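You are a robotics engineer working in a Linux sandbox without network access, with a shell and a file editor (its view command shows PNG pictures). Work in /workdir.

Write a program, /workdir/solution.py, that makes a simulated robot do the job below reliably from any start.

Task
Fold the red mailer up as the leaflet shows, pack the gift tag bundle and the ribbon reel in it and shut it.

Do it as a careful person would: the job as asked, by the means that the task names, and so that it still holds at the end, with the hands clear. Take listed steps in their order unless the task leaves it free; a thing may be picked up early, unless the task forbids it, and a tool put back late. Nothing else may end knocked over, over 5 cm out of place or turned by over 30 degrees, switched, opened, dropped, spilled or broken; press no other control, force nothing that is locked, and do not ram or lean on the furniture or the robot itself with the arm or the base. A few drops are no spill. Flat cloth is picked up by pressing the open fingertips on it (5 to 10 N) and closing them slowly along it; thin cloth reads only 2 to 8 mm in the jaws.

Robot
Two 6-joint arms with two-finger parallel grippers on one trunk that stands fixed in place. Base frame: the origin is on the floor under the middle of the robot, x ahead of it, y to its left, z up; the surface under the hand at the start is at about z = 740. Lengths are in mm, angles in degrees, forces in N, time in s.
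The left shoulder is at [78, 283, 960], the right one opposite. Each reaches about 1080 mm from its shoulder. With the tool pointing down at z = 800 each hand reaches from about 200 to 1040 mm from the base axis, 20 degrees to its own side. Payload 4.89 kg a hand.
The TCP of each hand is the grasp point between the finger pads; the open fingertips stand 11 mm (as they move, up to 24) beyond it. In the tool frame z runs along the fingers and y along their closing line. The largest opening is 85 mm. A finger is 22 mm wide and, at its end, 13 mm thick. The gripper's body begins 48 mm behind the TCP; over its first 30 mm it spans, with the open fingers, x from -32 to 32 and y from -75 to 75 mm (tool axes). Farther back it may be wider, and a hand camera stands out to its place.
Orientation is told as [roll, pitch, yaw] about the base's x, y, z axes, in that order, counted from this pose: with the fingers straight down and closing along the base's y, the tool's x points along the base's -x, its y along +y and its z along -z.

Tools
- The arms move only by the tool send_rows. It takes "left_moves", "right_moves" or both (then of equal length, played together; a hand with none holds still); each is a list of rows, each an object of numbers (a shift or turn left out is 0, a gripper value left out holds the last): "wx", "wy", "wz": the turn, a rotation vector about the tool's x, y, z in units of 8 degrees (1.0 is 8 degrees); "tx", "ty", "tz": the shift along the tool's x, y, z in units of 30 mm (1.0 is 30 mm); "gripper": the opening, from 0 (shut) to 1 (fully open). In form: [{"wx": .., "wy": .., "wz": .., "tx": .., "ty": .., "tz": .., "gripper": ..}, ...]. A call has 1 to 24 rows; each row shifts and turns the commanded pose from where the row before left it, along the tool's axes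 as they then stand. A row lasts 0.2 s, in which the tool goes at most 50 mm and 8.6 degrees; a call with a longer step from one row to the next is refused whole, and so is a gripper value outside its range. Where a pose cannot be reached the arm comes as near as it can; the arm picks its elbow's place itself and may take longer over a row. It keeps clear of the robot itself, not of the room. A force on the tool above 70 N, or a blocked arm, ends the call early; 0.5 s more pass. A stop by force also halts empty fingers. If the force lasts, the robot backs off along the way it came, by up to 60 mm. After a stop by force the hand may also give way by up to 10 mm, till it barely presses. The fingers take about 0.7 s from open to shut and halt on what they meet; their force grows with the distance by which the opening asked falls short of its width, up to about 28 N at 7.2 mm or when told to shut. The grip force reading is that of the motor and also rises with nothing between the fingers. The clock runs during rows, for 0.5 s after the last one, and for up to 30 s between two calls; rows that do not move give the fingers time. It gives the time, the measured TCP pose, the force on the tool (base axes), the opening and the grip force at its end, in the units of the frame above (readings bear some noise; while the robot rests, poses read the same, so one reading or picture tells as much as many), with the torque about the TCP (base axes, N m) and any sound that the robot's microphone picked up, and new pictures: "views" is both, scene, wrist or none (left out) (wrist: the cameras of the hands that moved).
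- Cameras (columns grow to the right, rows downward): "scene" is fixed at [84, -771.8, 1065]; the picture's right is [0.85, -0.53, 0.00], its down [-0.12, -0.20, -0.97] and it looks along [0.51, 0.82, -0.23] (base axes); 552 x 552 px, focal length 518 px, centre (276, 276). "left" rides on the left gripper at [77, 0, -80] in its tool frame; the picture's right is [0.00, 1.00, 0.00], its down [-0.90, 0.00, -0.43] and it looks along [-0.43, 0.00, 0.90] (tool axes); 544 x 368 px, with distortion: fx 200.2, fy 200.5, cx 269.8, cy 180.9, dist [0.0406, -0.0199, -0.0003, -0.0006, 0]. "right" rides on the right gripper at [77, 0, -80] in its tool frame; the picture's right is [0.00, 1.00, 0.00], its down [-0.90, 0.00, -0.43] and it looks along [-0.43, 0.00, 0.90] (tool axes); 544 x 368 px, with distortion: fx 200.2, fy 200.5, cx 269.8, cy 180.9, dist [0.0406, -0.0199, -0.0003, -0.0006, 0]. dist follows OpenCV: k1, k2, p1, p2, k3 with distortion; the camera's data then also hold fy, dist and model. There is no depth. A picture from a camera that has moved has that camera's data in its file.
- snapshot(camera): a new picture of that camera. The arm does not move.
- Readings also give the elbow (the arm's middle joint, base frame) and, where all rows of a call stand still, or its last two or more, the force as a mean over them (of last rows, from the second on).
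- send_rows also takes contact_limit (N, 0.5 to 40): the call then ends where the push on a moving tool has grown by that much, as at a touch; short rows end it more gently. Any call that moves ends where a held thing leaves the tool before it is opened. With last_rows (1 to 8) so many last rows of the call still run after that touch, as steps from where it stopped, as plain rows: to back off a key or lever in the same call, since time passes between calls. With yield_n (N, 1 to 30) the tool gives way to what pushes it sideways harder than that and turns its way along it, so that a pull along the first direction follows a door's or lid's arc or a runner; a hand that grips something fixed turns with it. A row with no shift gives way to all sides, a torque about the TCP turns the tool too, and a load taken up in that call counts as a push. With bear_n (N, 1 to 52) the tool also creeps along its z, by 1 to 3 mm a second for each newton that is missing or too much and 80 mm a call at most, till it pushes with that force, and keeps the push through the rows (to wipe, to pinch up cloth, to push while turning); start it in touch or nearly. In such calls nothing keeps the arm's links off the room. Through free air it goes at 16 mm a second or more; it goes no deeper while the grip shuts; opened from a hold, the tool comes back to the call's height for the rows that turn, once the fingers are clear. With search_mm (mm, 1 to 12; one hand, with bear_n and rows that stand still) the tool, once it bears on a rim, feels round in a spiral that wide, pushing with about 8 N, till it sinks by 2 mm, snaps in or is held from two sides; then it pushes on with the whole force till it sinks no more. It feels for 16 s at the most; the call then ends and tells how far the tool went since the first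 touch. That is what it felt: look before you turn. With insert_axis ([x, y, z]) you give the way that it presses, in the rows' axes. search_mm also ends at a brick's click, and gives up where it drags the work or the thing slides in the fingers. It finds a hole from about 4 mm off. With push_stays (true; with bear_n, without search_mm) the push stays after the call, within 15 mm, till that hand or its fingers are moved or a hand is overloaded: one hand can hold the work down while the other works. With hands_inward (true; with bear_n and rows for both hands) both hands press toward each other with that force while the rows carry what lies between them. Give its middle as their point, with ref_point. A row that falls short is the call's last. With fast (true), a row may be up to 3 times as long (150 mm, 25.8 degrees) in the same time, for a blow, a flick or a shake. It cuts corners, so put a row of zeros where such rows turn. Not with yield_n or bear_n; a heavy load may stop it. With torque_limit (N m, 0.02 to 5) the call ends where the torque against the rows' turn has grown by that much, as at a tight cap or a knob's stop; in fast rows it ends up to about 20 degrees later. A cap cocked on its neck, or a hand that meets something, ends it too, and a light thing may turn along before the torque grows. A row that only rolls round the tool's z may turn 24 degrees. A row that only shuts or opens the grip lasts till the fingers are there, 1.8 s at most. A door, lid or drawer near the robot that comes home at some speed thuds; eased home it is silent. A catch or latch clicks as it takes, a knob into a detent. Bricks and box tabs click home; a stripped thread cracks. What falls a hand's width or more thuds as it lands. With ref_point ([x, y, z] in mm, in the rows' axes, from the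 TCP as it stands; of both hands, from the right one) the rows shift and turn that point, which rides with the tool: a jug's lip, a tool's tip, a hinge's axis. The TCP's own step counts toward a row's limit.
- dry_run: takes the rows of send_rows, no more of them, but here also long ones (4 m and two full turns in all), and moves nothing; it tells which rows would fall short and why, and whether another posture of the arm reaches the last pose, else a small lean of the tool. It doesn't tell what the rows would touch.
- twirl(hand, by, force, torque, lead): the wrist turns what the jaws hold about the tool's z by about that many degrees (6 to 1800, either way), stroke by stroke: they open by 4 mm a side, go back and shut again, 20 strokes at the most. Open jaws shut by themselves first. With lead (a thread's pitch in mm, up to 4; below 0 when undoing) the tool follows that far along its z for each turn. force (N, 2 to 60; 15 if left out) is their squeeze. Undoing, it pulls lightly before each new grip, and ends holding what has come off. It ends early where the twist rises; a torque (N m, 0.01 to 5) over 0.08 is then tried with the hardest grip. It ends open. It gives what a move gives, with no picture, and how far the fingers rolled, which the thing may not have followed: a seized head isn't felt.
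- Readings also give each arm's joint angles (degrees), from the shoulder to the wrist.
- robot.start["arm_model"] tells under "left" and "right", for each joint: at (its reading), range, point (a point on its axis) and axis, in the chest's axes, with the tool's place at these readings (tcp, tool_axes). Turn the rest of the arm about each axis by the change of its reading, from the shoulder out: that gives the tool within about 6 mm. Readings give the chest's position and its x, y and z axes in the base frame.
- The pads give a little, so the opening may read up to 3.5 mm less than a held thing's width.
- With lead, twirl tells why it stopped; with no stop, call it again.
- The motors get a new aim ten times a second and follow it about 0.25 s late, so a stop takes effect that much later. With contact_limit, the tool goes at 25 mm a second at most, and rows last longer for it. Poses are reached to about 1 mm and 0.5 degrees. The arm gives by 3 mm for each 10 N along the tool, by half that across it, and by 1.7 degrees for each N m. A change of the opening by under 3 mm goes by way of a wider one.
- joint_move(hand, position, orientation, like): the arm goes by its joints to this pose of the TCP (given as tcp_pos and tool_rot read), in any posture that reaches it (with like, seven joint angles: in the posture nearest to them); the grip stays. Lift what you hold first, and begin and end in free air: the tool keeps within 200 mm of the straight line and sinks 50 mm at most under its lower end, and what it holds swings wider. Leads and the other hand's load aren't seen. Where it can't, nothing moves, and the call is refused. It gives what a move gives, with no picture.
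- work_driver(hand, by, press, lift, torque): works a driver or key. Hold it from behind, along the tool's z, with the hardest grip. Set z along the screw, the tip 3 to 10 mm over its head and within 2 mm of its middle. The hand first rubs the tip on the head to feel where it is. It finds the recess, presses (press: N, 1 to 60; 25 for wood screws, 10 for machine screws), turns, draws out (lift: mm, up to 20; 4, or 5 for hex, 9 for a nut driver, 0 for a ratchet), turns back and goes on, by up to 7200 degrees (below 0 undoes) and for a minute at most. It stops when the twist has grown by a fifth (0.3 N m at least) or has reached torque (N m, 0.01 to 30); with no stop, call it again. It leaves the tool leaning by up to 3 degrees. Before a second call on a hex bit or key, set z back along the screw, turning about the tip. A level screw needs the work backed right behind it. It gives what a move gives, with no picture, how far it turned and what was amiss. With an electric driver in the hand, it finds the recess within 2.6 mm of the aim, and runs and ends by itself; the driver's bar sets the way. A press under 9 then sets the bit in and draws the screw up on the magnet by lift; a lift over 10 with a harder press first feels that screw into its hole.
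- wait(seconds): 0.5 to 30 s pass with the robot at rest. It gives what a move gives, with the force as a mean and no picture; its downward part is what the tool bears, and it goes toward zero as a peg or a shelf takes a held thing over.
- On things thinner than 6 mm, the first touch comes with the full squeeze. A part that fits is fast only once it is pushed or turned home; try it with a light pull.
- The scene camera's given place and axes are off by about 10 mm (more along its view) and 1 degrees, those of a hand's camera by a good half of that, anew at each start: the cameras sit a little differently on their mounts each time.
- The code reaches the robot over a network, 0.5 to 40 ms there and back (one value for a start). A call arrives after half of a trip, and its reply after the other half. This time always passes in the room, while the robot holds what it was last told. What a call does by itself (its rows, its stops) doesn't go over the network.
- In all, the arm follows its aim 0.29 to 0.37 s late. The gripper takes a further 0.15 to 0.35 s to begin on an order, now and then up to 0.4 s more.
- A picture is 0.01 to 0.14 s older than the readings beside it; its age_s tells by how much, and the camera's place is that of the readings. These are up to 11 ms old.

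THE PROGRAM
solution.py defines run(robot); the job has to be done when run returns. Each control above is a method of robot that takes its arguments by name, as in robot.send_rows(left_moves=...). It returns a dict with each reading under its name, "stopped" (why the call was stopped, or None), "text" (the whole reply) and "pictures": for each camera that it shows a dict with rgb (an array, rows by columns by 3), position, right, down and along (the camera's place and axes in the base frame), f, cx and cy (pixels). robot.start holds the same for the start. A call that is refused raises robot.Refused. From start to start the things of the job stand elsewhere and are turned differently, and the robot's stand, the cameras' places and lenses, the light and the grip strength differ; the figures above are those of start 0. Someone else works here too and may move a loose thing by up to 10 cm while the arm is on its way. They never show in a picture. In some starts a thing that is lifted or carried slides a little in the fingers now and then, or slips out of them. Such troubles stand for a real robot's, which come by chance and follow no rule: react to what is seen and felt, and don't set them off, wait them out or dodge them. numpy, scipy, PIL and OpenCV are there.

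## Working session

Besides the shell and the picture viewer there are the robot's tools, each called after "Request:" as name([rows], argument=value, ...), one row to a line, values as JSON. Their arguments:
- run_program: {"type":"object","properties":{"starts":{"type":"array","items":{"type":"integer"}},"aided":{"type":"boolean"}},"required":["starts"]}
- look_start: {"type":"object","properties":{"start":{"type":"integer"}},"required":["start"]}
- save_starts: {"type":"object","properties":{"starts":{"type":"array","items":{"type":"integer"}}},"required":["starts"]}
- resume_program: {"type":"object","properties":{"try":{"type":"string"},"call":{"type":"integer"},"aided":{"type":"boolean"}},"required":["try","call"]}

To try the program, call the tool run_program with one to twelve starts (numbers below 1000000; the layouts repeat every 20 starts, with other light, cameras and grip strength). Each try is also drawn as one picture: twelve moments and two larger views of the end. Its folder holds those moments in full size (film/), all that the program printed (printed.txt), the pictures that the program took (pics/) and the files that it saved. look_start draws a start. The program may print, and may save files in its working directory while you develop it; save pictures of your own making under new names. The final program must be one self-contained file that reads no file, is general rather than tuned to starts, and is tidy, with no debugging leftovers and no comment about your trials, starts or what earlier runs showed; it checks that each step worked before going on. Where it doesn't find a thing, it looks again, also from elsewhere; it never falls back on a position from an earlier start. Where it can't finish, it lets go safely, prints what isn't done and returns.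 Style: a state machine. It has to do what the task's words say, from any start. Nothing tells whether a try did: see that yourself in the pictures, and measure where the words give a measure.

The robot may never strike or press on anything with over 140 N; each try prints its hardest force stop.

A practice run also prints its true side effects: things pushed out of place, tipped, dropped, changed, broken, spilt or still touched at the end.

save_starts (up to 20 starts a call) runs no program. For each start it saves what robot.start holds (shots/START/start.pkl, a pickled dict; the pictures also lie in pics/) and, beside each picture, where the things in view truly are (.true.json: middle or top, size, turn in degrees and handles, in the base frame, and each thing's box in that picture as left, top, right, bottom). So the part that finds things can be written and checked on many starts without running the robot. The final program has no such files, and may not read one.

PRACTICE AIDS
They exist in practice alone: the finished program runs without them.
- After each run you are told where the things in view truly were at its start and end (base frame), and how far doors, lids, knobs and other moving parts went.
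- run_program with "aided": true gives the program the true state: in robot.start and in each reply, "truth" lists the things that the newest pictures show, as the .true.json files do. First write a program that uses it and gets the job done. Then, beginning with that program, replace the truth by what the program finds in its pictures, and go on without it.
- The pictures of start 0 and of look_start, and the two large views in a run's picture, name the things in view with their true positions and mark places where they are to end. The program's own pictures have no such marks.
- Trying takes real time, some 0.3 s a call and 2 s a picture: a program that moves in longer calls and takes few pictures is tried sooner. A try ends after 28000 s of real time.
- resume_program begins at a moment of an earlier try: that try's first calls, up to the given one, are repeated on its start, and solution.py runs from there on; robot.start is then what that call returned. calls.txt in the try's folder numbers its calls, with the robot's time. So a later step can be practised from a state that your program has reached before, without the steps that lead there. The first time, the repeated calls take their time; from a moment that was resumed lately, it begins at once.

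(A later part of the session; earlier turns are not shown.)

```bash
cd /workdir && sed -n 1,460p src/d_job.py
```

```text
# ------------------------------------------------------------------------------------------------ getting about
WALL = LID_Y - WALL_Y
HIGHEST = TABLE_Z + 245  # fingertips at this height pass over the mailer however it is folded


def heading(hand, degrees):
    """A heading that is given for the right side, mirrored for the left."""
    return degrees if hand == "right" else 180 - degrees


def twist(pose):
    """The heading of the hand's camera in the base frame, 0 to 360: the wrist cannot pass through 0."""
    quaternion = Rotation.from_matrix(pose.axes @ DOWN).as_quat()
    return (np.degrees(2 * np.arctan2(quaternion[2], quaternion[3])) + 180) % 360


def halfway(a, b):
    upright = turn("z", (twist(a) + twist(b)) / 2 + 180) @ DOWN
    half = Rotation.from_matrix(a.axes.T @ b.axes).as_rotvec() / 2
    axes = upright if abs(twist(a) - twist(b)) > 120 else a.axes @ cv2.Rodrigues(half)[0]
    return Pose((a.position + b.position) / 2, axes, b.opening)


def reach(hand, points):
    """How far places on the table are from the axis of a hand's arm."""
    return np.linalg.norm(points[..., :2] - (60, -420 * SIDE[hand]), axis=-1)


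def distance(a, b):
    return np.linalg.norm(a.origin - b.origin)


class Workplace:
    """What is known about the table and the things on it, and the ways to look at them and move among them."""

    def __init__(self, robot):
        self.arms = Arms(robot)
        self.mounts = {hand: np.zeros(6) for hand in HANDS}
        self.mailer = self.table = None
        self.items = dict.fromkeys(ITEMS)  # name -> the frame in which it lies, or None while that is not known
        self.packed = set()
        self.doubted = []  # the creases that may have changed since they were last seen

    def at(self, point, **options):
        return hand_pose(self.mailer, point, **options)

    def work_spot(self):
        return bench(np.clip(self.table.back - 295, self.table.edge + 50, self.table.edge + 120), 0)

    def ceiling(self):
        return max(outline[:, 2].max() for outline in self.mailer.outlines().values()) + 35

    def travel(self, goals, ceiling=None):
        """Leads each hand through the free air above the mailer to its goal, or along its list of them."""
        paths, ceiling = {}, ceiling or self.ceiling()
        for hand, goal in goals.items():
            self.arms.ease_off(hand)
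            goal = [goal] if isinstance(goal, Pose) else goal
            up, over = (raised(pose, max(0, ceiling - tip_of(pose)[2])) for pose in (self.arms.aim[hand], goal[0]))
            paths[hand] = [up, halfway(up, over), over, *goal]
        self.arms.go(paths, hold=2)
        for hand in goals:
            self.arms.sync(hand)

    def stand_aside(self, hand):
        self.travel({hand: hand_pose(self.work_spot(), (330 * SIDE[hand], 0, 180), opening=WIDEST)})

    def views(self, hands=HANDS):
        return [View(hand, self.arms.picture(hand), self.mounts[hand]) for hand in hands]

    def overview(self, places=((490, 190), (620, 170))):
        """Pictures of the whole table from high up."""
        views = []
        for x, y in places:
            self.travel({hand: hand_pose(bench(x, 0), (y * s, 0, 330), lean=8, toward=90, opening=WIDEST)
                         for hand, s in SIDE.items()}, HIGHEST)
            views += self.views()
        return views

    def locate(self, views, creases=()):
        """Brings the mailer's pose and the angles of `creases` up to date; returns how far it had moved."""
        found = search_mailer(views, self.mailer, creases)
        found = fit_mailer(views, found, {"x": 8, "y": 8, "yaw": 3, **dict.fromkeys(creases, 15)})[0]
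        if red_share(views, found) < 0.8 or stray_share(views, found) > 0.2:
            raise Trouble("the mailer does not look as it should")
        moved, self.mailer = distance(found, self.mailer) + 1.5 * abs(wrap(found["yaw"] - self.mailer["yaw"])), found
        return moved

    def confirm(self, creases=()):
        """Makes sure, from where the hands are, that the mailer is still about where they are heading."""
        if self.locate(self.views(), creases) > 22:
            raise Trouble("the mailer has been moved")

    def approach(self, hand, pose, back):
        """Brings a hand to a pose on the mailer, with a last look from `back` mm short of it."""
        before = self.mailer
        self.travel({hand: backed(pose, back)})
        self.confirm()
        pose = Pose(self.mailer.to_world(before.to_local(pose.position)), self.mailer.axes @ before.axes.T @ pose.axes, pose.opening)
        self.arms.go({hand: [backed(pose, back), pose]}, step=20, hold=2)

    def expect(self, angles):
        self.mailer = self.mailer.but(angles)
        self.doubted += [name for name in angles if name not in self.doubted]

    def inspect(self):
        """Looks at the mailer from two opposite corners and measures the creases that are in doubt."""
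        frame, height = bench(*self.mailer.origin[:2]), max(130, self.ceiling() - TABLE_Z)
        self.travel({hand: hand_pose(frame, (x, y, height), way, 10, way, WIDEST)
                     for hand, x, y, way in (("left", -120, 90, 155), ("right", 125, 0, -50))})
        self.locate(self.views(), self.doubted)
        self.doubted = []

    def survey(self):
        """Finds the flat blank, calibrates the cameras on it, and maps the table."""
        wide = self.overview()
        blank = find_blank(wide) or find_blank(wide + self.overview(((420, 330), (680, 330))))
        if not blank:
            raise Trouble("the flat mailer was not found")
        frame, close = bench(*blank.to_world((0, 50, 0))[:2]), []
        for x, y, camera, lean in ((125, -10, -90, 10), (110, -20, -10, 0)):
            self.arms.go({hand: hand_pose(frame, (x * s, y, 160), heading(hand, camera), lean, 90, WIDEST)
                          for hand, s in SIDE.items()}, hold=2)
            close += self.views()
        mounts = {hand: np.zeros(6) for hand in HANDS}
        blank, agreeing = fit_mailer(wide + close, blank, {"x": 20, "y": 20, "yaw": 5}, mounts, (20, 14, 10, 7, 5, 4, 3, 3))
        if min(red_share([view], blank) for view in close) < 0.8 or agreeing < 1200:
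            raise Trouble("the mailer did not lie still")
        self.mounts, self.mailer = mounts, blank
        self.map_table(wide)

    def map_table(self, views):
        self.items = {name: find_item(views, name) or self.items[name] for name in ITEMS}
        footprints = [footprint(name, frame) for name, frame in self.items.items() if frame]
        self.table = Table(views, [*self.mailer.outlines().values(), *footprints])

    def look_around(self, places=((490, 190), (620, 170))):
        """Finds the mailer and the items anew."""
        views = self.overview(places)
        try:
            self.locate(views, self.doubted)
        except Trouble:
            self.expect({name: self.mailer[name] for name in ("lid", "flap", "back", "front", "left wing", "right wing")})
            self.locate(views, self.doubted)
        for name in ITEMS.keys() - self.packed:
            self.items[name] = find_item(views, name) or self.items[name]

    def seek(self, name):
        for places in (((490, 190), (620, 170)), ((420, 330), (680, 330)), ((430, 110), (560, 420))):
            self.look_around(places)
            if self.items[name]:
                return
        raise Trouble(f"the {ITEMS[name].title} was not found")

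    def let_go(self, hand, opening=35, back=50):
        self.arms.grip(hand, opening)
        self.arms.go({hand: backed(self.arms.aim[hand], back)})

    def withdraw(self):
        """Lets go of whatever is held, setting an item down first, and lifts both hands clear."""
        arms = self.arms
        for hand in HANDS:
            arms.sync(hand)
            if arms.laden == hand and arms.opening(hand) > arms.aim[hand].opening + 4:
                arms.feel(hand, vec(0, 0, TABLE_Z + 2 - arms.tip(hand)[2]), limit=3, step=4)
            arms.ease_off(hand)
            if arms.opening(hand) > 0.8:
                arms.move({hand: arms.aim[hand]._replace(opening=min(WIDEST, arms.opening(hand) + 16))}, hold=5)
        arms.laden = None
        for hand in HANDS:
            if arms.tip(hand)[2] < HIGHEST - 10:
                clear = backed(arms.aim[hand], 60)
                arms.move({hand: [clear, raised(clear, max(0, HIGHEST - tip_of(clear)[2]))]}, step=25)


# ------------------------------------------------------------------------------------------------ the two items
WORKING_ROOM = polygon((-228, -120), (228, -120), (228, 110), (170, 260), (-130, 260), (-228, 110))
BY_THE_FRONT_WALL = polygon((-175, -115), (175, -115), (175, 0), (-175, 0))  # too near it for the open hand
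ASIDE = 212  # a hand this far to the side of the box's middle is clear of the lid's wings
REEL_PLACE, BUNDLE_PLACE = vec(43, 21), vec(-13, 2)  # in the box, where the lid's wings pass them


def nearer_hand(frame):
    return "left" if frame["y"] > 0 else "right"


def grasp(frame, name, spare=0):
    """The hand on an item that lies in the middle of `frame`, with its length along Y."""
    item = ITEMS[name]
    pose = hand_pose(frame, (0, item.hold, 4 + PAD_X * sin(item.lean)), lean=item.lean, toward=-90, opening=item.width)
    return pose._replace(opening=item.width + spare)


class Packer(Workplace):
    """Moves the items out of the way, and later into the box."""

    def freed(self):
        """The mailer once it has been drawn out from under the leaflet, if it lies there."""
        foot = self.table.snag(self.mailer)
        if not foot:
            return self.mailer
        depth = max(foot.to_local(outline)[:, 1].max() for outline in self.mailer.outlines().values())
        x, y, _ = self.mailer.origin - (depth + 30) * foot.axes[:, 1]
        return self.mailer.but({"x": x, "y": y})

    def route(self):
        """The mailer's way to the work spot, which keeps it clear of the leaflet."""
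        start, goal = self.freed(), self.work_spot()
        route = [start]
        for share in np.linspace(0, 1, 13):
            x, y, _ = start.origin + share * (goal.origin - start.origin)
            stage = start.but({"x": x, "y": y, "yaw": FACING + (1 - share) * wrap(start["yaw"] - FACING)})
            beyond = max(outline[:, 0].max() for outline in stage.outlines().values()) + 20 - self.table.back
            route.append(stage.but({"x": x - max(0, beyond)}))
        return route

    def clearance(self, to_the_end=True):
        """How far each cell of the table is from the room that the mailer and the fingers need for folding.

        Unless `to_the_end`, only the steps count that get the mailer free of the leaflet."""
        stages = [self.mailer, *(stage.but({"front": 86}) for stage in self.route()[:None if to_the_end else 1])]
        zones = [outline for stage in stages for outline in stage.outlines().values()]
        if to_the_end:
            zones.append(self.work_spot().to_world(WORKING_ROOM))
        if self.snagged():
            zones.append(stages[1].to_world(BY_THE_FRONT_WALL))
        if self.mailer["front"] < 62:
            zones.append(self.mailer.to_world(polygon((-60, -135), (60, -135), (60, 0), (-60, 0))))
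        return self.table.ground.depth(self.table.ground.mask(zones) == 0)

    def snagged(self):
        return self.mailer["back"] < 30 and bool(self.table.snag(self.mailer))

    def in_the_way(self, name):
        covered = self.table.ground.mask([footprint(name, self.items[name])]) > 0
        return self.clearance(not self.snagged())[covered].min(initial=99) < 14

    def parking(self, hand, name):
        """The nearest place on the mat where an item is out of the way and the hand can get at it."""
        ground, radius, clearance = self.table.ground, ITEMS[name].length / 2, self.clearance()
        others = [footprint(other, frame) for other, frame in self.items.items() if frame and other != name]
        x, y, _ = np.moveaxis(ground.points, -1, 0)
        cost = np.linalg.norm(ground.points - self.items[name].origin, axis=-1) + 1e5 * ((x > 850) | (y * SIDE[hand] > 0))
        for room, wanted, weight in ((clearance, radius + 20, 300), (clearance, radius + 28, 20),
                                     (self.table.room, radius, 100), (self.table.room, radius + 40, 4),
                                     (reach(hand, ground.points), 375 if ITEMS[name].lean else 335, 100),
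                                     (ground.depth(ground.mask(others) == 0), radius + 60, 30)):
            cost += weight * np.maximum(0, wanted - room)
        return bench(*ground.points[np.unravel_index(cost.argmin(), cost.shape)][:2])

    def clear_away(self, name):
        hand = nearer_hand(self.items[name])
        spot = self.parking(hand, name)
        self.pick(hand, name)
        self.carry(hand, name, [grasp(spot, name)], self.ceiling())
        self.set_down(hand, name, grasp(spot, name))
        self.items[name] = self.sight(hand, name, spot)

    def sight(self, hand, name, spot):
        """Looks down on an item that should be at `spot`, and returns where it is."""
        self.travel({hand: hand_pose(spot, (0, 50, 110), opening=WIDEST)})
        found = find_item(self.views([hand]), name, (spot.origin[:2], 140), 1.5)
        if not found:
            self.items[name] = None
            raise Trouble(f"the {ITEMS[name].title} is not where it was")
        return found

    def around(self, hand, name):
        """The open hand around an item. Close to the arm's foot, it leans sideways rather than toward that."""
        frame = self.items[name]
        if ITEMS[name].lean and reach(hand, frame.origin) < 375:
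            frame = frame.but({"yaw": FACING - 125 * SIDE[hand]})
        return grasp(frame, name, 26)

    def pick(self, hand, name):
        """Takes an item from the table."""
        item, arms = ITEMS[name], self.arms
        self.stand_aside(OTHER[hand])
        self.items[name] = self.sight(hand, name, self.items[name])
        for _ in range(3):
            if self.beside_box(name):
                raise Trouble(f"the {item.title} lies too near the box")
            pose = self.around(hand, name)
            arms.go({hand: [raised(pose, 90), raised(pose, 32)]}, hold=2)
            found = find_item(self.views([hand]), name, (self.items[name].origin[:2], 70), 1.5)
            settled = found and distance(found, self.items[name]) < 6
            self.items[name] = found or self.sight(hand, name, self.items[name])
            if settled:
                break
        if arms.move({hand: self.around(hand, name)}, step=5, contact_limit=6):
            raise Trouble(f"a finger landed on something beside the {item.title}")
        arms.grip(hand, item.width - 10)
        self.check_hold(hand, name)
        arms.laden, self.items[name] = hand, None

    def carry(self, hand, name, goals, height):
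        """Carries the item, with the fingertips at `height`, to over each of the poses `goals`."""
        opening = self.arms.aim[hand].opening
        self.travel({hand: [raised(goal, height - tip_of(goal)[2], opening) for goal in goals]}, height)
        self.check_hold(hand, name)

    def check_hold(self, hand, name):
        if abs(self.arms.opening(hand) - ITEMS[name].width) > 5:
            raise Trouble(f"the {ITEMS[name].title} is not between the fingers")

    def check_level(self, hand, name):
        """Makes sure that the item has not swung down in the fingers: its far end must hide what lies beyond it."""
        item, frame, pose = ITEMS[name], bench(0, 0), self.arms.pose(hand)
        held = grasp(frame, name)
        end = frame.to_world([(x, y - 1.3 * item.hold, item.height) for x in range(-12, 13, 3) for y in range(-6, 7, 3)])
        view, = self.views([hand])
        rgb, _ = view.colours_at(pose.position + (end - held.position) @ held.axes @ pose.axes.T)
        if (is_mat(rgb) | is_red(rgb)).mean() > 0.5:
            raise Trouble(f"the {item.title} has slid in the fingers")

    def set_down(self, hand, name, goal):
        """Lowers the item to the pose `goal`, or till it rests, and leaves it there."""
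        arms = self.arms
        arms.move({hand: raised(goal, -3, arms.aim[hand].opening)}, step=3, contact_limit=3)
        self.check_hold(hand, name)
        if arms.tip(hand)[2] > tip_of(goal)[2] + 25:
            arms.go({hand: raised(arms.aim[hand], 25)})
            raise Trouble(f"the {ITEMS[name].title} met something on its way down")
        arms.laden = None
        arms.go({hand: arms.aim[hand]._replace(opening=ITEMS[name].width + 6)}, hold=3)
        arms.go({hand: raised(arms.aim[hand], 80)}, step=25)

    def side_of(self, name):
        return "right" if self.mailer.to_local(self.items[name].origin)[0] > 0 else "left"

    def in_box(self, name):
        frame = self.items[name]
        return bool(frame) and all(np.abs(self.mailer.to_local(frame.origin)[:2]) < (SIDE_X - 15, WALL_Y - 10))

    def beside_box(self, name):
        """Whether an item lies so near the standing box that the open hand would meet a wall or a wing."""
        x, y, _ = self.mailer.to_local(self.items[name].origin)
        return self.mailer["back"] > 65 and abs(x) < ASIDE - 15 and -140 < y < 200 and not self.in_box(name)

    def look_in_box(self, hand, name):
        self.travel({hand: self.at((0, 40, HIGHEST - TABLE_Z), opening=WIDEST)})
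        views = self.views()
        self.locate(views)
        self.items[name] = find_item([views[HANDS.index(hand)]], name, (self.mailer.origin[:2], 120), 1.5)
        if not self.in_box(name):
            raise Trouble(f"the {ITEMS[name].title} is not in the box")

    def push_reel(self):
        """Pushes the reel into the right rear corner, while the right hand keeps the box from sliding along."""
        start = self.mailer.to_local(self.items["reel"].origin)[:2]
        stops = [self.at((SIDE_X + gap, -4, 25), lean=50, toward=0, offset=(0, PAD_Y)) for gap in (75, 2.5)]
        self.travel({"right": stops})
        way = (REEL_PLACE - start) / np.linalg.norm(REEL_PLACE - start)
        behind = ITEMS["reel"].width / 2 + 12 * abs(way[0]) + 6 * abs(way[1])
        first, last = np.clip(start - (behind + 5) * way, (-42, -32), (44, 24)), REEL_PLACE - (behind - 1) * way
        path = [self.at((*point, z), lean=15, toward=np.interp(point[0], (-35, 0), (-55, -110)))
                for point, z in ((first, 30), (first, 7), (last, 7), (last - 7 * way, 7), (last - 7 * way, 90))]
        self.travel({"left": path[0]})
        self.arms.move({"left": path[1]}, step=5, contact_limit=5)
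        if self.arms.tip("left")[2] > TABLE_Z + 12:
            raise Trouble("there is no room behind the reel")
        self.arms.go({"left": path[2:]}, step=12)
        self.arms.go({"right": stops[0]})

    def put_in(self, hand, name):
        """Brings an item in over a side wall, ahead of the lid and its wings, or back out if something is amiss."""
        def over(x, y):
            return grasp(Mailer(*self.mailer.to_world((x, y, CARD)), self.mailer["yaw"]), name)

        self.pick(hand, name)
        x, y = (3, REEL_PLACE[1]) if name == "reel" else BUNDLE_PLACE
        self.locate(self.views([OTHER[hand]]))
        way = [over(ASIDE * SIDE[hand], -10), over(x, -10), over(x, y)]
        self.carry(hand, name, way[:1], TABLE_Z + WALL + 22)
        self.check_level(hand, name)
        self.carry(hand, name, way[1:], TABLE_Z + WALL + 22)
        try:
            self.check_level(hand, name)
            self.locate(self.views())
            self.carry(hand, name, [over(x, y)], TABLE_Z + WALL + 18)
            self.set_down(hand, name, over(x, y))
        except Trouble:
            self.carry(hand, name, way[1::-1], TABLE_Z + WALL + 62)
            raise

    def pack(self, name):
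        hand = self.side_of(name)
        if self.in_box(name):
            self.stand_aside(OTHER[hand])
        else:
            self.put_in(hand, name)
        self.look_in_box(hand, name)
        for _ in range(2):
            if name == "reel" and np.abs(self.mailer.to_local(self.items[name].origin)[:2] - REEL_PLACE).max() > 6:
                self.stand_aside("left")
                self.push_reel()
                self.look_in_box("left", name)
        self.packed.add(name)


# ------------------------------------------------------------------------------------------------ folding
def pushing(frame, y, z):
    """The shut fingers upright, their flat facing the +Y of `frame` and its lower edge at (`y`, `z`)."""
    return hand_pose(frame, (0, y, z), offset=(-PAD_X, 0))


OVER_THE_TOP = (0, 35), (15, 32), (27, 26), (34, 23)  # the way on which `pushing` folds an upright wall far over


class Folder(Packer):
    """Folds the mailer's creases. Card springs back, so each is folded well past its right angle and held there."""

    def __init__(self, robot):
        super().__init__(robot)
        self.swept, self.locked = set(), set()  # the ears and the side walls that were felt to go home
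        self.lid_pressed = False

    def crease(self, x, y, turned):
        """A frame at a point of the flat blank, turned so that the panel to be folded lies along its -Y."""
        return Mailer(*self.mailer.to_world((x, y, 0)), self.mailer["yaw"] + turned)

    def pry(self, hand, frame, length, bite):
        """Lifts the flat panel along the -Y of `frame` by pressing on its edge and swinging that up; tells if it came."""
        arms = self.arms

        def at(radius, angle, floor=0):
            return pushing(frame, -radius * cos(angle), radius * sin(angle) + floor)

        arms.go({hand: at(length + 5, 0, 22)}, hold=1)
        arms.feel(hand, vec(0, 0, -28), step=2)
        floor = frame.to_local(arms.tip(hand))[2] + 0.6
        if abs(floor) > 5:
            raise Trouble("the table was not felt beside the card")
        for depth in (2, 4, 6):
            arms.go({hand: at(length - depth, 0, floor)}, step=3, hold=2)
            push = -arms.force(hand) @ frame.axes[:, 1]
            if push > 3:
                break
        else:
            raise Trouble("the card's edge was not felt")
        edge = -frame.to_local(arms.tip(hand))[1] - PAD_X + 0.1 * push
        arms.go({hand: at(edge + 4, 0, floor)}, hold=2)
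        arms.sync(hand)
        path = [at(edge, 0, floor), *(at(edge - bite, angle, floor) for angle in (0, 0, 0, 3, 8, 14, 20, 27, 34, 40))]
        arms.go({hand: path}, hold=1)
        held = np.linalg.norm(arms.force(hand)) > 1.5
        arms.go({hand: [at(edge + 6, 28), at(edge + 6, 15)]})
        return held

    def raise_panel(self, hand, frame, length, angle, then):
        """Raises a panel that stands at `angle` by its edge, and goes on through the points `then`."""
        if angle < 9 and not any(self.pry(hand, frame, length, bite) for bite in (3, 4.5, 4)):
            raise Trouble("the card's edge keeps slipping off the fingers")
        path = [pushing(frame, -(length - 0.5) * cos(a), max(3, length * sin(a) - 16)) for a in np.linspace(8, 65, 10)]
        path = [pushing(frame, -length - 5, 3), *path, *(pushing(frame, y, z) for y, z in then)]
        self.arms.go({hand: path}, step=10)

    def pinch(self, hand, pose, back=50):
```

```bash
cd /workdir && sed -n 460,900p src/d_job.py
```

```text
    def pinch(self, hand, pose, back=50):
        """Brings the open fingers astride a panel and shuts them on it."""
        self.approach(hand, pose, back)
        self.shut_on_card(hand)

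    def shut_on_card(self, hand):
        self.arms.grip(hand, 0)
        if not 0.7 < self.arms.opening(hand) < 5:
            raise Trouble("the card is not between the fingers")

    def fold_front(self):
        m = self.mailer
        worker = "left" if sin(m["yaw"] - 90) > 0 else "right"
        holder = OTHER[worker]
        side = "right" if m.to_local(vec(60, -420 * SIDE[holder], TABLE_Z))[0] > 0 else "left"
        s, way = SIDE[side], heading(side, 45)
        self.travel({holder: self.at((35 * s, 42, 5), camera=way, lean=30, toward=way, offset=(PAD_X, 0)),
                     worker: pushing(self.crease(-20 * s, -WALL_Y, 0), -WALL - 5, 45)})
        self.arms.press(holder, 30)
        self.confirm()
        self.expect({"front": m["front"]})
        frame = self.crease(-20 * s, -WALL_Y, 0)
        self.raise_panel(worker, frame, WALL, m["front"], OVER_THE_TOP)
        self.expect({"front": 80})
        self.arms.wait(1 if self.snagged() else 12)
        self.arms.go({worker: [pushing(frame, 15, 38), pushing(frame, -25, 45)]}, step=15)
        if not self.snagged():
            self.inspect()

    def free_mailer(self):
        """Draws the mailer, with a steady pull, out from under the leaflet, which the other hand keeps in its place."""
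        arms, m, foot = self.arms, self.mailer.but({"front": 86}), self.table.snag(self.mailer)
        keeper = "left" if 2 * foot["y"] > m["y"] else "right"
        puller, way = OTHER[keeper], -foot.axes[:, 1]
        s = 1 if m.to_local(vec(60, -420 * SIDE[puller], TABLE_Z))[0] > 0 else -1
        stop = hand_pose(foot, (0, -2, 11), lean=20, toward=heading(keeper, 0), offset=(-PAD_X, 0))
        self.travel({keeper: [raised(stop, 35), stop]})
        self.expect({"front": self.mailer["front"]})
        self.pinch(puller, min((clasp(m, "front", (10 * s, -WALL_Y - 7), -90 + 20 * s, camera, 35) for camera in (1, -1)),
                               key=lambda pose: abs(twist(pose) - 180)))
        goal = arms.tip(puller) @ way + distance(self.freed(), self.mailer)
        self.mailer = self.freed()
        for _ in range(120):
            pull, left = -arms.force(puller) @ way, goal - arms.tip(puller) @ way
            if left < 1 or arms.opening(puller) > 25:
                break
            stride = np.clip(0.4 * (42 - pull), -2, 12)
            arms.go({puller: shifted(arms.aim[puller], stride * way)}, step=4, hold=2 if pull < 35 else 15)
        arms.sync(puller)
        arms.go({puller: arms.pose(puller)._replace(opening=0)}, step=4)
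        self.let_go(puller)
        views = self.overview()
        self.locate(views, self.doubted)
        self.map_table(views)

    def astray(self):
        m, spot = self.mailer, self.work_spot()
        return distance(m, spot) > 30 or m["x"] < spot["x"] - 18 or abs(wrap(m["yaw"] - FACING)) > 10

    def place(self):
        """Slides the mailer by its front wall to the work spot, where it faces the robot."""
        route = self.route()
        hand = "left" if self.mailer.to_world((0, -WALL_Y, 0))[1] > 0 else "right"
        camera = 1 if wrap(self.mailer["yaw"] - FACING) < 0 else -1
        path = [clasp(stage.but({"front": 86}), "front", (0, -WALL_Y - 24), -90, camera) for stage in route]
        self.stand_aside(OTHER[hand])
        self.pinch(hand, path[0]._replace(opening=40))
        self.arms.go({hand: path}, step=20, spin=5)
        self.mailer = route[-1]
        self.let_go(hand, 40)
        self.inspect()

    def raise_wing(self):
        """Raises the right wing a little, as a handle by which to lift the lid."""
        length = WING_EDGE_X - WING_X
        self.travel({"left": self.at((-10, 165, 5), camera=180, lean=15, toward=180, offset=(PAD_X, 0)),
                     "right": pushing(self.crease(WING_X, 168, 90), -length - 5, 45)})
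        self.arms.press("left", 30)
        self.confirm()
        angle = self.mailer["right wing"]
        self.expect({"right wing": 28})
        self.raise_panel("right", self.crease(WING_X, 168, 90), length, angle, ((-35, 18), (-45, 8), (-55, 8)))
        self.inspect()

    def behind_lid(self, x, radius, angle):
        """The right hand reaching in from the side, with the flat of its fingers on the outside of the lid."""
        point = (x, WALL_Y + radius * cos(angle), radius * sin(angle))
        return self.at(point, camera=180 + min(angle, 90), lean=57, toward=0, offset=(PAD_X, 0))

    def lift_lid(self):
        """Lifts the lid and the back wall by the wing, far enough for the fingers to get under them."""
        def by_wing(angle, radius=31, opening=0):
            mailer = self.mailer.but({"back": angle, "lid": 0, "right wing": 52})
            return clasp(mailer, "right wing", (WING_X + radius, 163), 22, -1, opening)

        self.travel({"right": by_wing(0, 75, 46)})
        self.confirm()
        self.arms.go({"right": by_wing(0, opening=46)}, step=15, hold=2)
        self.shut_on_card("right")
        self.expect({"back": 40, "right wing": 22})
        self.arms.go({"right": [by_wing(angle) for angle in (*range(0, 81, 5), 80, 80, *range(75, 39, -5))]})
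        self.arms.grip("right", 30)
        self.arms.go({"right": [by_wing(40, 75, 30), self.behind_lid(150, 105, 22)]})

    def fold_back(self):
        """Folds the back wall, with the lid on it, and then sets the front wall's crease harder."""
        self.travel({"left": self.at((-170, 0, 5), camera=180, lean=15, toward=180, opening=60, offset=(PAD_X, 0))})
        self.arms.press("left", 30)
        if self.mailer["back"] < 30:
            self.lift_lid()
        else:
            self.travel({"right": self.behind_lid(150, 105, 22)})
        self.expect({"back": 87, "lid": 2})
        path = [self.behind_lid(66, np.interp(angle, (60, 100), (105, 78)), angle) for angle in (*range(22, 140, 10), 146)]
        self.arms.go({"right": path}, step=12)
        self.arms.wait(25)
        path = [self.behind_lid(66, 78, angle) for angle in (125, 105, 85, 65)] + [self.behind_lid(160, 78, 65)]
        self.arms.go({"right": path}, step=20)
        self.expect({"front": 86})
        frame = self.crease(15, -WALL_Y, 0)
        self.travel({"right": pushing(frame, -35, 35)})
        self.arms.go({"right": [pushing(frame, y, z) for y, z in OVER_THE_TOP]}, step=10)
        self.arms.wait(20)
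        self.arms.go({"right": [pushing(frame, 15, 38), pushing(frame, -25, 45)]}, step=15)
        self.inspect()

    def hold_front(self, hand):
        """Takes the front wall near the hand's own end, which keeps both it and the mailer in place."""
        s = SIDE[hand]
        self.pinch(hand, clasp(self.mailer.but({"front": 86}), "front", (40 * s, -WALL_Y - 30), -90 + 28 * s, s, 35))

    def sweep(self, hand, behind, aside, ahead):
        """Folds an upright panel inward. `behind` gives the hand's pose behind it for each angle."""
        start = shifted(behind(0), self.mailer.axes @ vec(0, ahead, 0))
        self.travel({hand: [shifted(start, self.mailer.axes @ vec(aside * SIDE[hand], 0, 10)), start]})
        if self.arms.move({hand: [behind(angle) for angle in range(0, 161, 10)]}, step=10, contact_limit=10):
            self.arms.go({hand: shifted(self.arms.aim[hand], self.mailer.axes @ vec(15 * SIDE[hand], 0, 0))}, step=8)
            raise Trouble("the panel caught on something")
        self.arms.wait(6)
        path = [behind(angle) for angle in (140, 115, 90, 70)]
        self.arms.go({hand: [*path, backed(path[-1], 60)]}, step=20)

    def behind_ear(self, hand, end, angle):
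        """The shut fingers behind an ear that is folded by `angle`, leaning so that only their tips touch it."""
        def over(angles, values):
            return np.interp(angle, angles, values)

        radius, gap = 33 if end == "front" else over((40, 100), (33, 28)), 13.5
        x = SIDE[hand] * (EAR_X + radius * cos(angle) + gap * sin(angle))
        y = WALL_Y - radius * sin(angle) + gap * cos(angle)
        if end == "front":
            return self.at((x, -y, 31), lean=19, toward=heading(hand, -15))
        way = heading(hand, -min(angle, 90))
        return self.at((x, y, over((20, 60), (12, 19))), camera=way, lean=over((40, 100), (42, 26)), toward=way)

    def stands_in(self, ear):
        return ear in self.swept and self.mailer[ear] > 65

    def fold_ears(self, hand):
        self.hold_front(OTHER[hand])
        for end, aside, ahead in (("back", 40, 22), ("front", 0, -18)):
            ear = f"{hand} {end} ear"
            if not self.stands_in(ear):
                self.expect({ear: 45})
                self.sweep(hand, partial(self.behind_ear, hand, end), aside, ahead)
                self.expect({ear: 88})
                self.swept.add(ear)
        self.let_go(OTHER[hand])
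        self.expect({"front": 85, "back": 83})
        self.inspect()

    def crease_inner(self, hand):
        """Folds the inner wall right over onto the outer one, after which it stands about upright."""
        s, hinge = SIDE[hand], (TOP_X + INNER_X) / 2
        length, angle = EDGE_X - hinge, self.mailer[f"{hand} inner"]
        self.travel({hand: pushing(self.crease(s * hinge, -30, 90 * s), -length - 5, 45)})
        self.confirm()
        frame = self.crease(s * hinge, -30, 90 * s)
        self.expect({f"{hand} inner": 88})
        self.raise_panel(hand, frame, length, angle, (*OVER_THE_TOP[:3], (34, 19), *[(38, 7)] * 9))
        self.arms.go({hand: [pushing(frame, y, z) for y, z in ((15, 32), (-20, 45), (-30, 75))]}, step=20)

    def lift_outer(self, hand):
        """Lifts the outer wall by the inner one, far enough for a finger to get under it."""
        s = SIDE[hand]

        def by_inner(angle, opening=0):
            mailer = self.mailer.but({f"{hand} outer": angle, f"{hand} top": 5, f"{hand} inner": 90 - 0.45 * angle})
            return clasp(mailer, f"{hand} inner", (s * (INNER_X + 25), -12), heading(hand, 0), -s, opening)

        self.travel({hand: [backed(by_inner(0, 36), 50), by_inner(0, 36)]}, self.passage(hand))
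        self.shut_on_card(hand)
        self.expect({f"{hand} outer": 28, f"{hand} inner": 80})
        self.arms.go({hand: [by_inner(angle) for angle in (*range(5, 61, 5), *range(50, 24, -5))]})
        self.let_go(hand, 30, 45)

    def passage(self, hand):
        """How high a hand has to go on its way to its side wall: not at all if it is beside that already."""
        x, y, z = self.mailer.to_local(self.arms.tip(hand))
        return TABLE_Z if SIDE[hand] * x > SIDE_X and z < 100 else self.ceiling()

    def astride(self, hand, x, z, lean, opening):
        """The fingers across a side wall, with the tip of the outer pad at (`x`, `z`)."""
        s = SIDE[hand]
        return self.at((s * x, -4, z), lean=lean, toward=heading(hand, 0), opening=opening, offset=(0, -s * opening / 2))

    def turn_side_in(self, hand):
        """Raises the outer wall with the outer pad, then brings the inner wall down with the other finger."""
        self.travel({hand: [self.astride(hand, 175, z, 38, WIDEST) for z in (70, 10)]}, self.passage(hand))
        self.expect({f"{hand} {panel}": 90 for panel in ("outer", "top", "inner")})
        path = [self.astride(hand, SIDE_X + 48 * cos(a) + sin(a), 48 * sin(a) - cos(a), 38, WIDEST) for a in range(20, 91, 10)]
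        self.arms.go({hand: path}, step=10)
        self.arms.go({hand: [self.astride(hand, SIDE_X + 1, 48, 38, opening) for opening in (68, 51, 36)]}, step=4, hold=3)
        stages = (48, 20, 36), (48, 8, 36), (44, 0, 36), (36, 0, 32), (30, 0, 24), (27, 0, 17), (26, 0, 10)
        self.arms.go({hand: [self.astride(hand, SIDE_X + 1, *stage) for stage in stages]}, step=3, spin=5, hold=5)
        if self.arms.opening(hand) > 35:
            raise Trouble("the inner wall has not come down")

    def click_tab(self, hand):
        """Presses on the wall's top with the palm, between loose fingers; tells whether its tab clicked home."""
        arms = self.arms

        def along(y, z, lean):
            return self.at((EAR_X * SIDE[hand], y, z), lean=lean, toward=-90, opening=10)

        arms.sounds = ""
        arms.go({hand: [along(-4, 26, 0), along(32, 26, 45), along(32, 21, 45)]}, spin=5, hold=2)
        arms.grip(OTHER[hand], 35)
        arms.go({hand: arms.aim[hand]._replace(opening=5)}, hold=6)
        for _ in range(15):
            push = arms.force(hand)[2]
            if "click" in arms.sounds or push > 52:
                break
            arms.go({hand: raised(arms.aim[hand], -5 if push < 12 else -2.5)}, step=2.5, hold=3)
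        clicked, eased = "click" in arms.sounds, along(32, 20, 45)._replace(opening=5)
        arms.go({hand: eased}, step=5)
        arms.grip(hand, 26 if clicked else WIDEST)
        away = backed(arms.aim[hand], 70) if clicked else raised(arms.aim[hand], 90)
        arms.go({hand: away, OTHER[hand]: backed(arms.aim[OTHER[hand]], 50)})
        return clicked

    def roll_side(self, hand):
        """Rolls a side wall over its two ears and locks it."""
        stood = self.mailer[f"{hand} outer"] > 80
        self.hold_front(OTHER[hand])
        if self.mailer[f"{hand} outer"] < 18:
            if self.mailer[f"{hand} top"] + self.mailer[f"{hand} inner"] < 70:
                self.crease_inner(hand)
            self.lift_outer(hand)
        self.turn_side_in(hand)
        clicked = self.click_tab(hand)
        self.expect({"back": 83})
        self.inspect()
        if self.mailer[f"{hand} outer"] > 80 and (clicked or stood):
            self.locked.add(hand)
            self.mailer = self.mailer.but({f"{hand} {panel}": 90 for panel in ("outer", "top", "inner")})

    def make_room(self, name):
        """Slides the box away from an item that lies close beside it."""
        hand = OTHER[self.side_of(name)]
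        gap = abs(self.mailer.to_local(self.items[name].origin)[0])
        shift = SIDE[hand] * (ASIDE + 8 - gap) * self.mailer.axes[:, 0]
        self.hold_front(hand)
        self.arms.go({hand: shifted(self.arms.aim[hand], shift)}, step=15)
        self.mailer = self.mailer.but(dict(zip("xy", self.mailer.origin + shift)))
        self.let_go(hand)
        self.inspect()

    def on_outside(self, panel, y, angles):
        """Where the middle of a panel's outside is at `y` of the flat blank, with its creases at `angles`."""
        R, t = self.mailer.but(angles).frames()[panel]
        return self.mailer.to_local(R @ vec(0, y, 0) + t)

    def behind_wing(self, hand, angle):
        """The shut fingers behind a wing that is folded by `angle`."""
        radius, gap = 32, 12.7
        shift = vec(SIDE[hand] * (WING_X + radius * cos(angle) + gap * sin(angle)), gap * cos(angle) - radius * sin(angle), 0)
        way = heading(hand, -min(angle, 90))
        return self.at(self.on_outside("lid", 170, {}) + shift, camera=way, lean=25, toward=way)

    def fold_wing(self, hand):
        holder = OTHER[hand]
        s = SIDE[holder]
        self.stand_aside(hand)
        self.pinch(holder, clasp(self.mailer, "lid", (38 * s, FLAP_Y - 12), 90 - 35 * s, s, 50), 70)
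        self.expect({f"{hand} wing": 92})
        self.sweep(hand, partial(self.behind_wing, hand), 40, 15)
        self.let_go(holder, 40, 70)
        self.expect({"lid": self.mailer["lid"]})
        self.inspect()

    def hold_box(self, outward=4):
        """Presses on the top of the left wall, with the fingertips far enough `outward` for the lid to pass them."""
        arms = self.arms
        pose = self.at((-SIDE_X - CARD / 2, 0, 63), camera=180, lean=25, toward=180, opening=55, offset=(-outward, 0))
        if "left" not in arms.pressing or abs((arms.tip("left") - tip_of(pose)) @ self.mailer.axes[:, 0]) > 3.5:
            self.approach("left", pose, 30)
            arms.settle("left")
            arms.press("left", 22)
        if self.mailer.to_local(arms.tip("left"))[2] < 45:
            raise Trouble("the box is not under the fingers")

    def crease_flap(self):
        """Creases the flap only a little past a right angle: the spring that is left in it keeps the lid shut."""
        def by_flap(lid, flap, opening=0):
            return clasp(self.mailer.but({"lid": lid, "flap": flap}), "flap", (0, FLAP_Y + 14), 90, -1, opening)

        self.hold_box(2)
        start, creased = (self.mailer["lid"], self.mailer["flap"]), (-28, 100)
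        self.travel({"right": [backed(by_flap(*start, 50), 50), by_flap(*start, 50)]})
        self.expect({"lid": start[0], "flap": start[1]})
        self.shut_on_card("right")
        self.arms.go({"right": [by_flap(*angles) for angles in np.linspace(start, creased, 13)]}, spin=5)
        self.arms.wait(4)
        if self.arms.force("left")[2] < 8:
            raise Trouble("the box has slipped from under the fingers")
        self.expect({"lid": -13, "flap": 56})
        self.arms.go({"right": [by_flap(*angles) for angles in np.linspace(creased, (-15, 55), 6)]}, spin=5)
        self.let_go("right", 30)
        self.arms.ease_off("left")

    def touching(self, panel, y, angles):
        """The hand upright, with the front edge of its fingertips on the outside of a panel."""
        return self.at(self.on_outside(panel, y, {"back": 89, **angles}) + (12, 0, 0), opening=24, offset=(PAD_X, 0))

    def lower_lid(self):
        self.hold_box()
        path = [self.touching("lid", FLAP_Y - 12, {"lid": angle}) for angle in (-42, *range(-10, 71, 10))]
        self.travel({"right": path[0]})
        self.expect({"back": 89, "lid": 40, "flap": self.mailer["flap"]})
        self.arms.go({"right": path}, step=12, hold=10)
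        self.arms.go({"right": [*path[:3:-1], raised(path[3], 30)]}, step=15)
        self.confirm(["lid"])

    def tuck_flap(self):
        """With the open fingers across the flap's crease, bends the flap in with one and shuts the lid with the other."""
        def across(panel, y, lid, flap, lean):
            point = self.on_outside(panel, y, {"back": 89, "lid": lid, "flap": flap})
            return self.at(point, camera=0, lean=lean, toward=-90, opening=38, offset=(0, 19 if panel == "flap" else -19))

        self.hold_box()
        path = [across("flap", FLAP_Y + 35, lid, flap, 35)
                for lid, flap in ((36, 56), (42, 72), (46, 86), (49, 100), (52, 110), (57, 113), (62, 111))]
        path += [across("lid", FLAP_Y - 28, lid, 90, lean) for lid, lean in ((66, 35), (72, 26), (79, 14), (87, 2))]
        self.travel({"right": raised(path[0], 25)})
        self.expect({"lid": 38, "flap": 60})
        self.arms.go({"right": path}, step=3, spin=3, hold=10)
        self.arms.go({"right": raised(path[-1], 110)}, step=15, hold=10)
        self.expect({"lid": 85, "flap": 92})
        self.confirm(["lid"])

    def press_lid(self):
        """Pushes the back wall upright, which brings the flap up to the front wall, and presses the lid down."""
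        self.hold_box()
        behind, upright = (self.at((10, WALL_Y + gap, 46), opening=24, offset=(PAD_X, 0)) for gap in (22, 0))
        self.travel({"right": behind})
        self.expect({"back": 90, "lid": 90, "flap": 90})
        self.arms.move({"right": upright}, step=3, hold=3, contact_limit=7)
        above, on = (self.at((10, -25, z), opening=36) for z in (110, 62))
        self.arms.go({"right": [behind, raised(behind, 65), above]}, step=20)
        self.arms.go({"right": on}, step=6, hold=2)
        self.arms.feel("right", vec(0, 0, -7), limit=6)
        self.arms.wait(20)
        self.arms.go({"right": above}, step=6, hold=2)
        self.arms.wait(5)
        self.lid_pressed = True
        self.inspect()


# ------------------------------------------------------------------------------------------------ the state machine
MOST_TRIES = 5


class Job(Folder):
    def next_state(self):
        """The first step, in the leaflet's order, that is still to do by what was last seen; None at the end."""
        m = self.mailer
        if not self.table:
            return "survey",
        for name, frame in self.items.items():
            if not frame:
                return "seek", name
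            if len(self.locked) < 2 and self.in_the_way(name):
                return "clear_away", name
        if m["front"] < (72 if self.snagged() else 62):
            return "fold_front",
        if self.snagged():
            return "free_mailer",
        closing = m["back"] + m["lid"]
        packing = len(self.locked) == 2 and len(self.packed) < 2
        if closing < 115 and m["flap"] < 42 and self.astray() and not packing:
            return "place",
        if m["back"] < 65:
            return ("raise_wing" if m["back"] < 30 and m["right wing"] < 16 else "fold_back"),
        for hand in ("right", "left"):
            if hand not in self.locked and not all(self.stands_in(f"{hand} {end} ear") for end in ("back", "front")):
                return "fold_ears", hand
        for hand in ("right", "left"):
            if hand not in self.locked:
                return "roll_side", hand
        for name in ITEMS:
            if name not in self.packed:
                return ("make_room" if self.beside_box(name) else "pack"), name
        for hand in ("right", "left"):
            if m[f"{hand} wing"] < 75:
                return "fold_wing", hand
        if closing < 115:
            return ("crease_flap" if m["flap"] < 42 else "lower_lid"),
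        if closing < 150:
            return "tuck_flap",
        if closing < 171 or m["back"] < 87.5 or not self.lid_pressed:
            return "press_lid",
        return None

    def step(self, name, *arguments):
        getattr(self, name)(*arguments)

    def recover(self):
        self.withdraw()
        if self.table:
            self.look_around()
            self.inspect()


def run(robot):
    job, tries = Job(robot), Counter()
    state = job.next_state()
    while state and tries[state] < MOST_TRIES:
        tries[state] += 1
        try:
            job.step(*state)
            state = job.next_state()
        except (Trouble, robot.Refused) as trouble:
            print(f"{' '.join(state)}: {trouble}")
            state = ("recover",) if state != ("recover",) else state
        tries[("recover",)] *= state == ("recover",)
    job.withdraw()
    print(f"Not done: {' '.join(job.next_state() or state)} and the steps after it." if state else "The mailer is packed and shut.")
```

```bash
cd /workdir && ./S 066_start145; cat runs/066_start145/printed.txt | head -40; cat L; cat b.py
```

```text
--- runs/066_start145
survey@0 fold_front@12 free_mailer@32 !! free_mailer: the mailer has been moved recover@37 clear_away reel@49 free_mailer@63 !! free_mailer: the arm was stopped: left hand out of reach, approached as far as the arm can: row 1 (row 1: the arm can't take that pose from this posture; short by 0.0 mm and 4.0 degrees) recover@82 fold_front@94 free_mailer@101 fold_front@126 free_mailer@133 fold_front@158 free_mailer@165 fold_front@189 !! Not done: free_mailer and the steps after it. TRUE LFE=-9 front=87 RFE=-9 lid=1 flap=4 

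free_mailer: the mailer has been moved
free_mailer: the arm was stopped: left hand out of reach, approached as far as the arm can: row 1 (row 1: the arm can't take that pose from this postu
Not done: free_mailer and the steps after it.
#!/bin/bash
# L RUN_startN [first call] [last call]: print part of the log
d=$(ls -d runs/${1}* | tail -1); awk -v a=${2:-0} -v b=${3:-99999} '{if (match($0,/^#[0-9]+/)) n=substr($0,2,RLENGTH-1)+0} n>=a && n<=b' $d/log.txt | cut -c1-200
#!/usr/bin/env python3
"""b.py final | b.py [stop=S] [from=RUN_startN:CALL] [extra=file]"""
import sys,glob,pickle,base64
src=''.join(open(f).read() for f in sorted(glob.glob('/workdir/src/[a-z]_*.py')))
a=dict((x.split('=',1)+[True])[:2] for x in sys.argv[1:])
if 'final' not in a:
    saved=''
    if 'from' in a:
        r,n=a['from'].split(':'); d=glob.glob(f'/workdir/runs/{r}*')[0]
        S=[s for s in pickle.load(open(d+'/states.pkl','rb')) if s[1]==int(n)][0]
        saved=base64.b64encode(S[2]).decode(); print('resume',d.split('/')[-1],S[:2])
    if 'extra' in a: src+='\n'+open(a['extra']).read()
    src+=f"\nSTOP={a.get('stop')!r}\nSAVED={saved!r}\n"+open('/workdir/my/dev.py').read()
compile(src,'s','exec'); open('/workdir/solution.py','w').write(src)
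```

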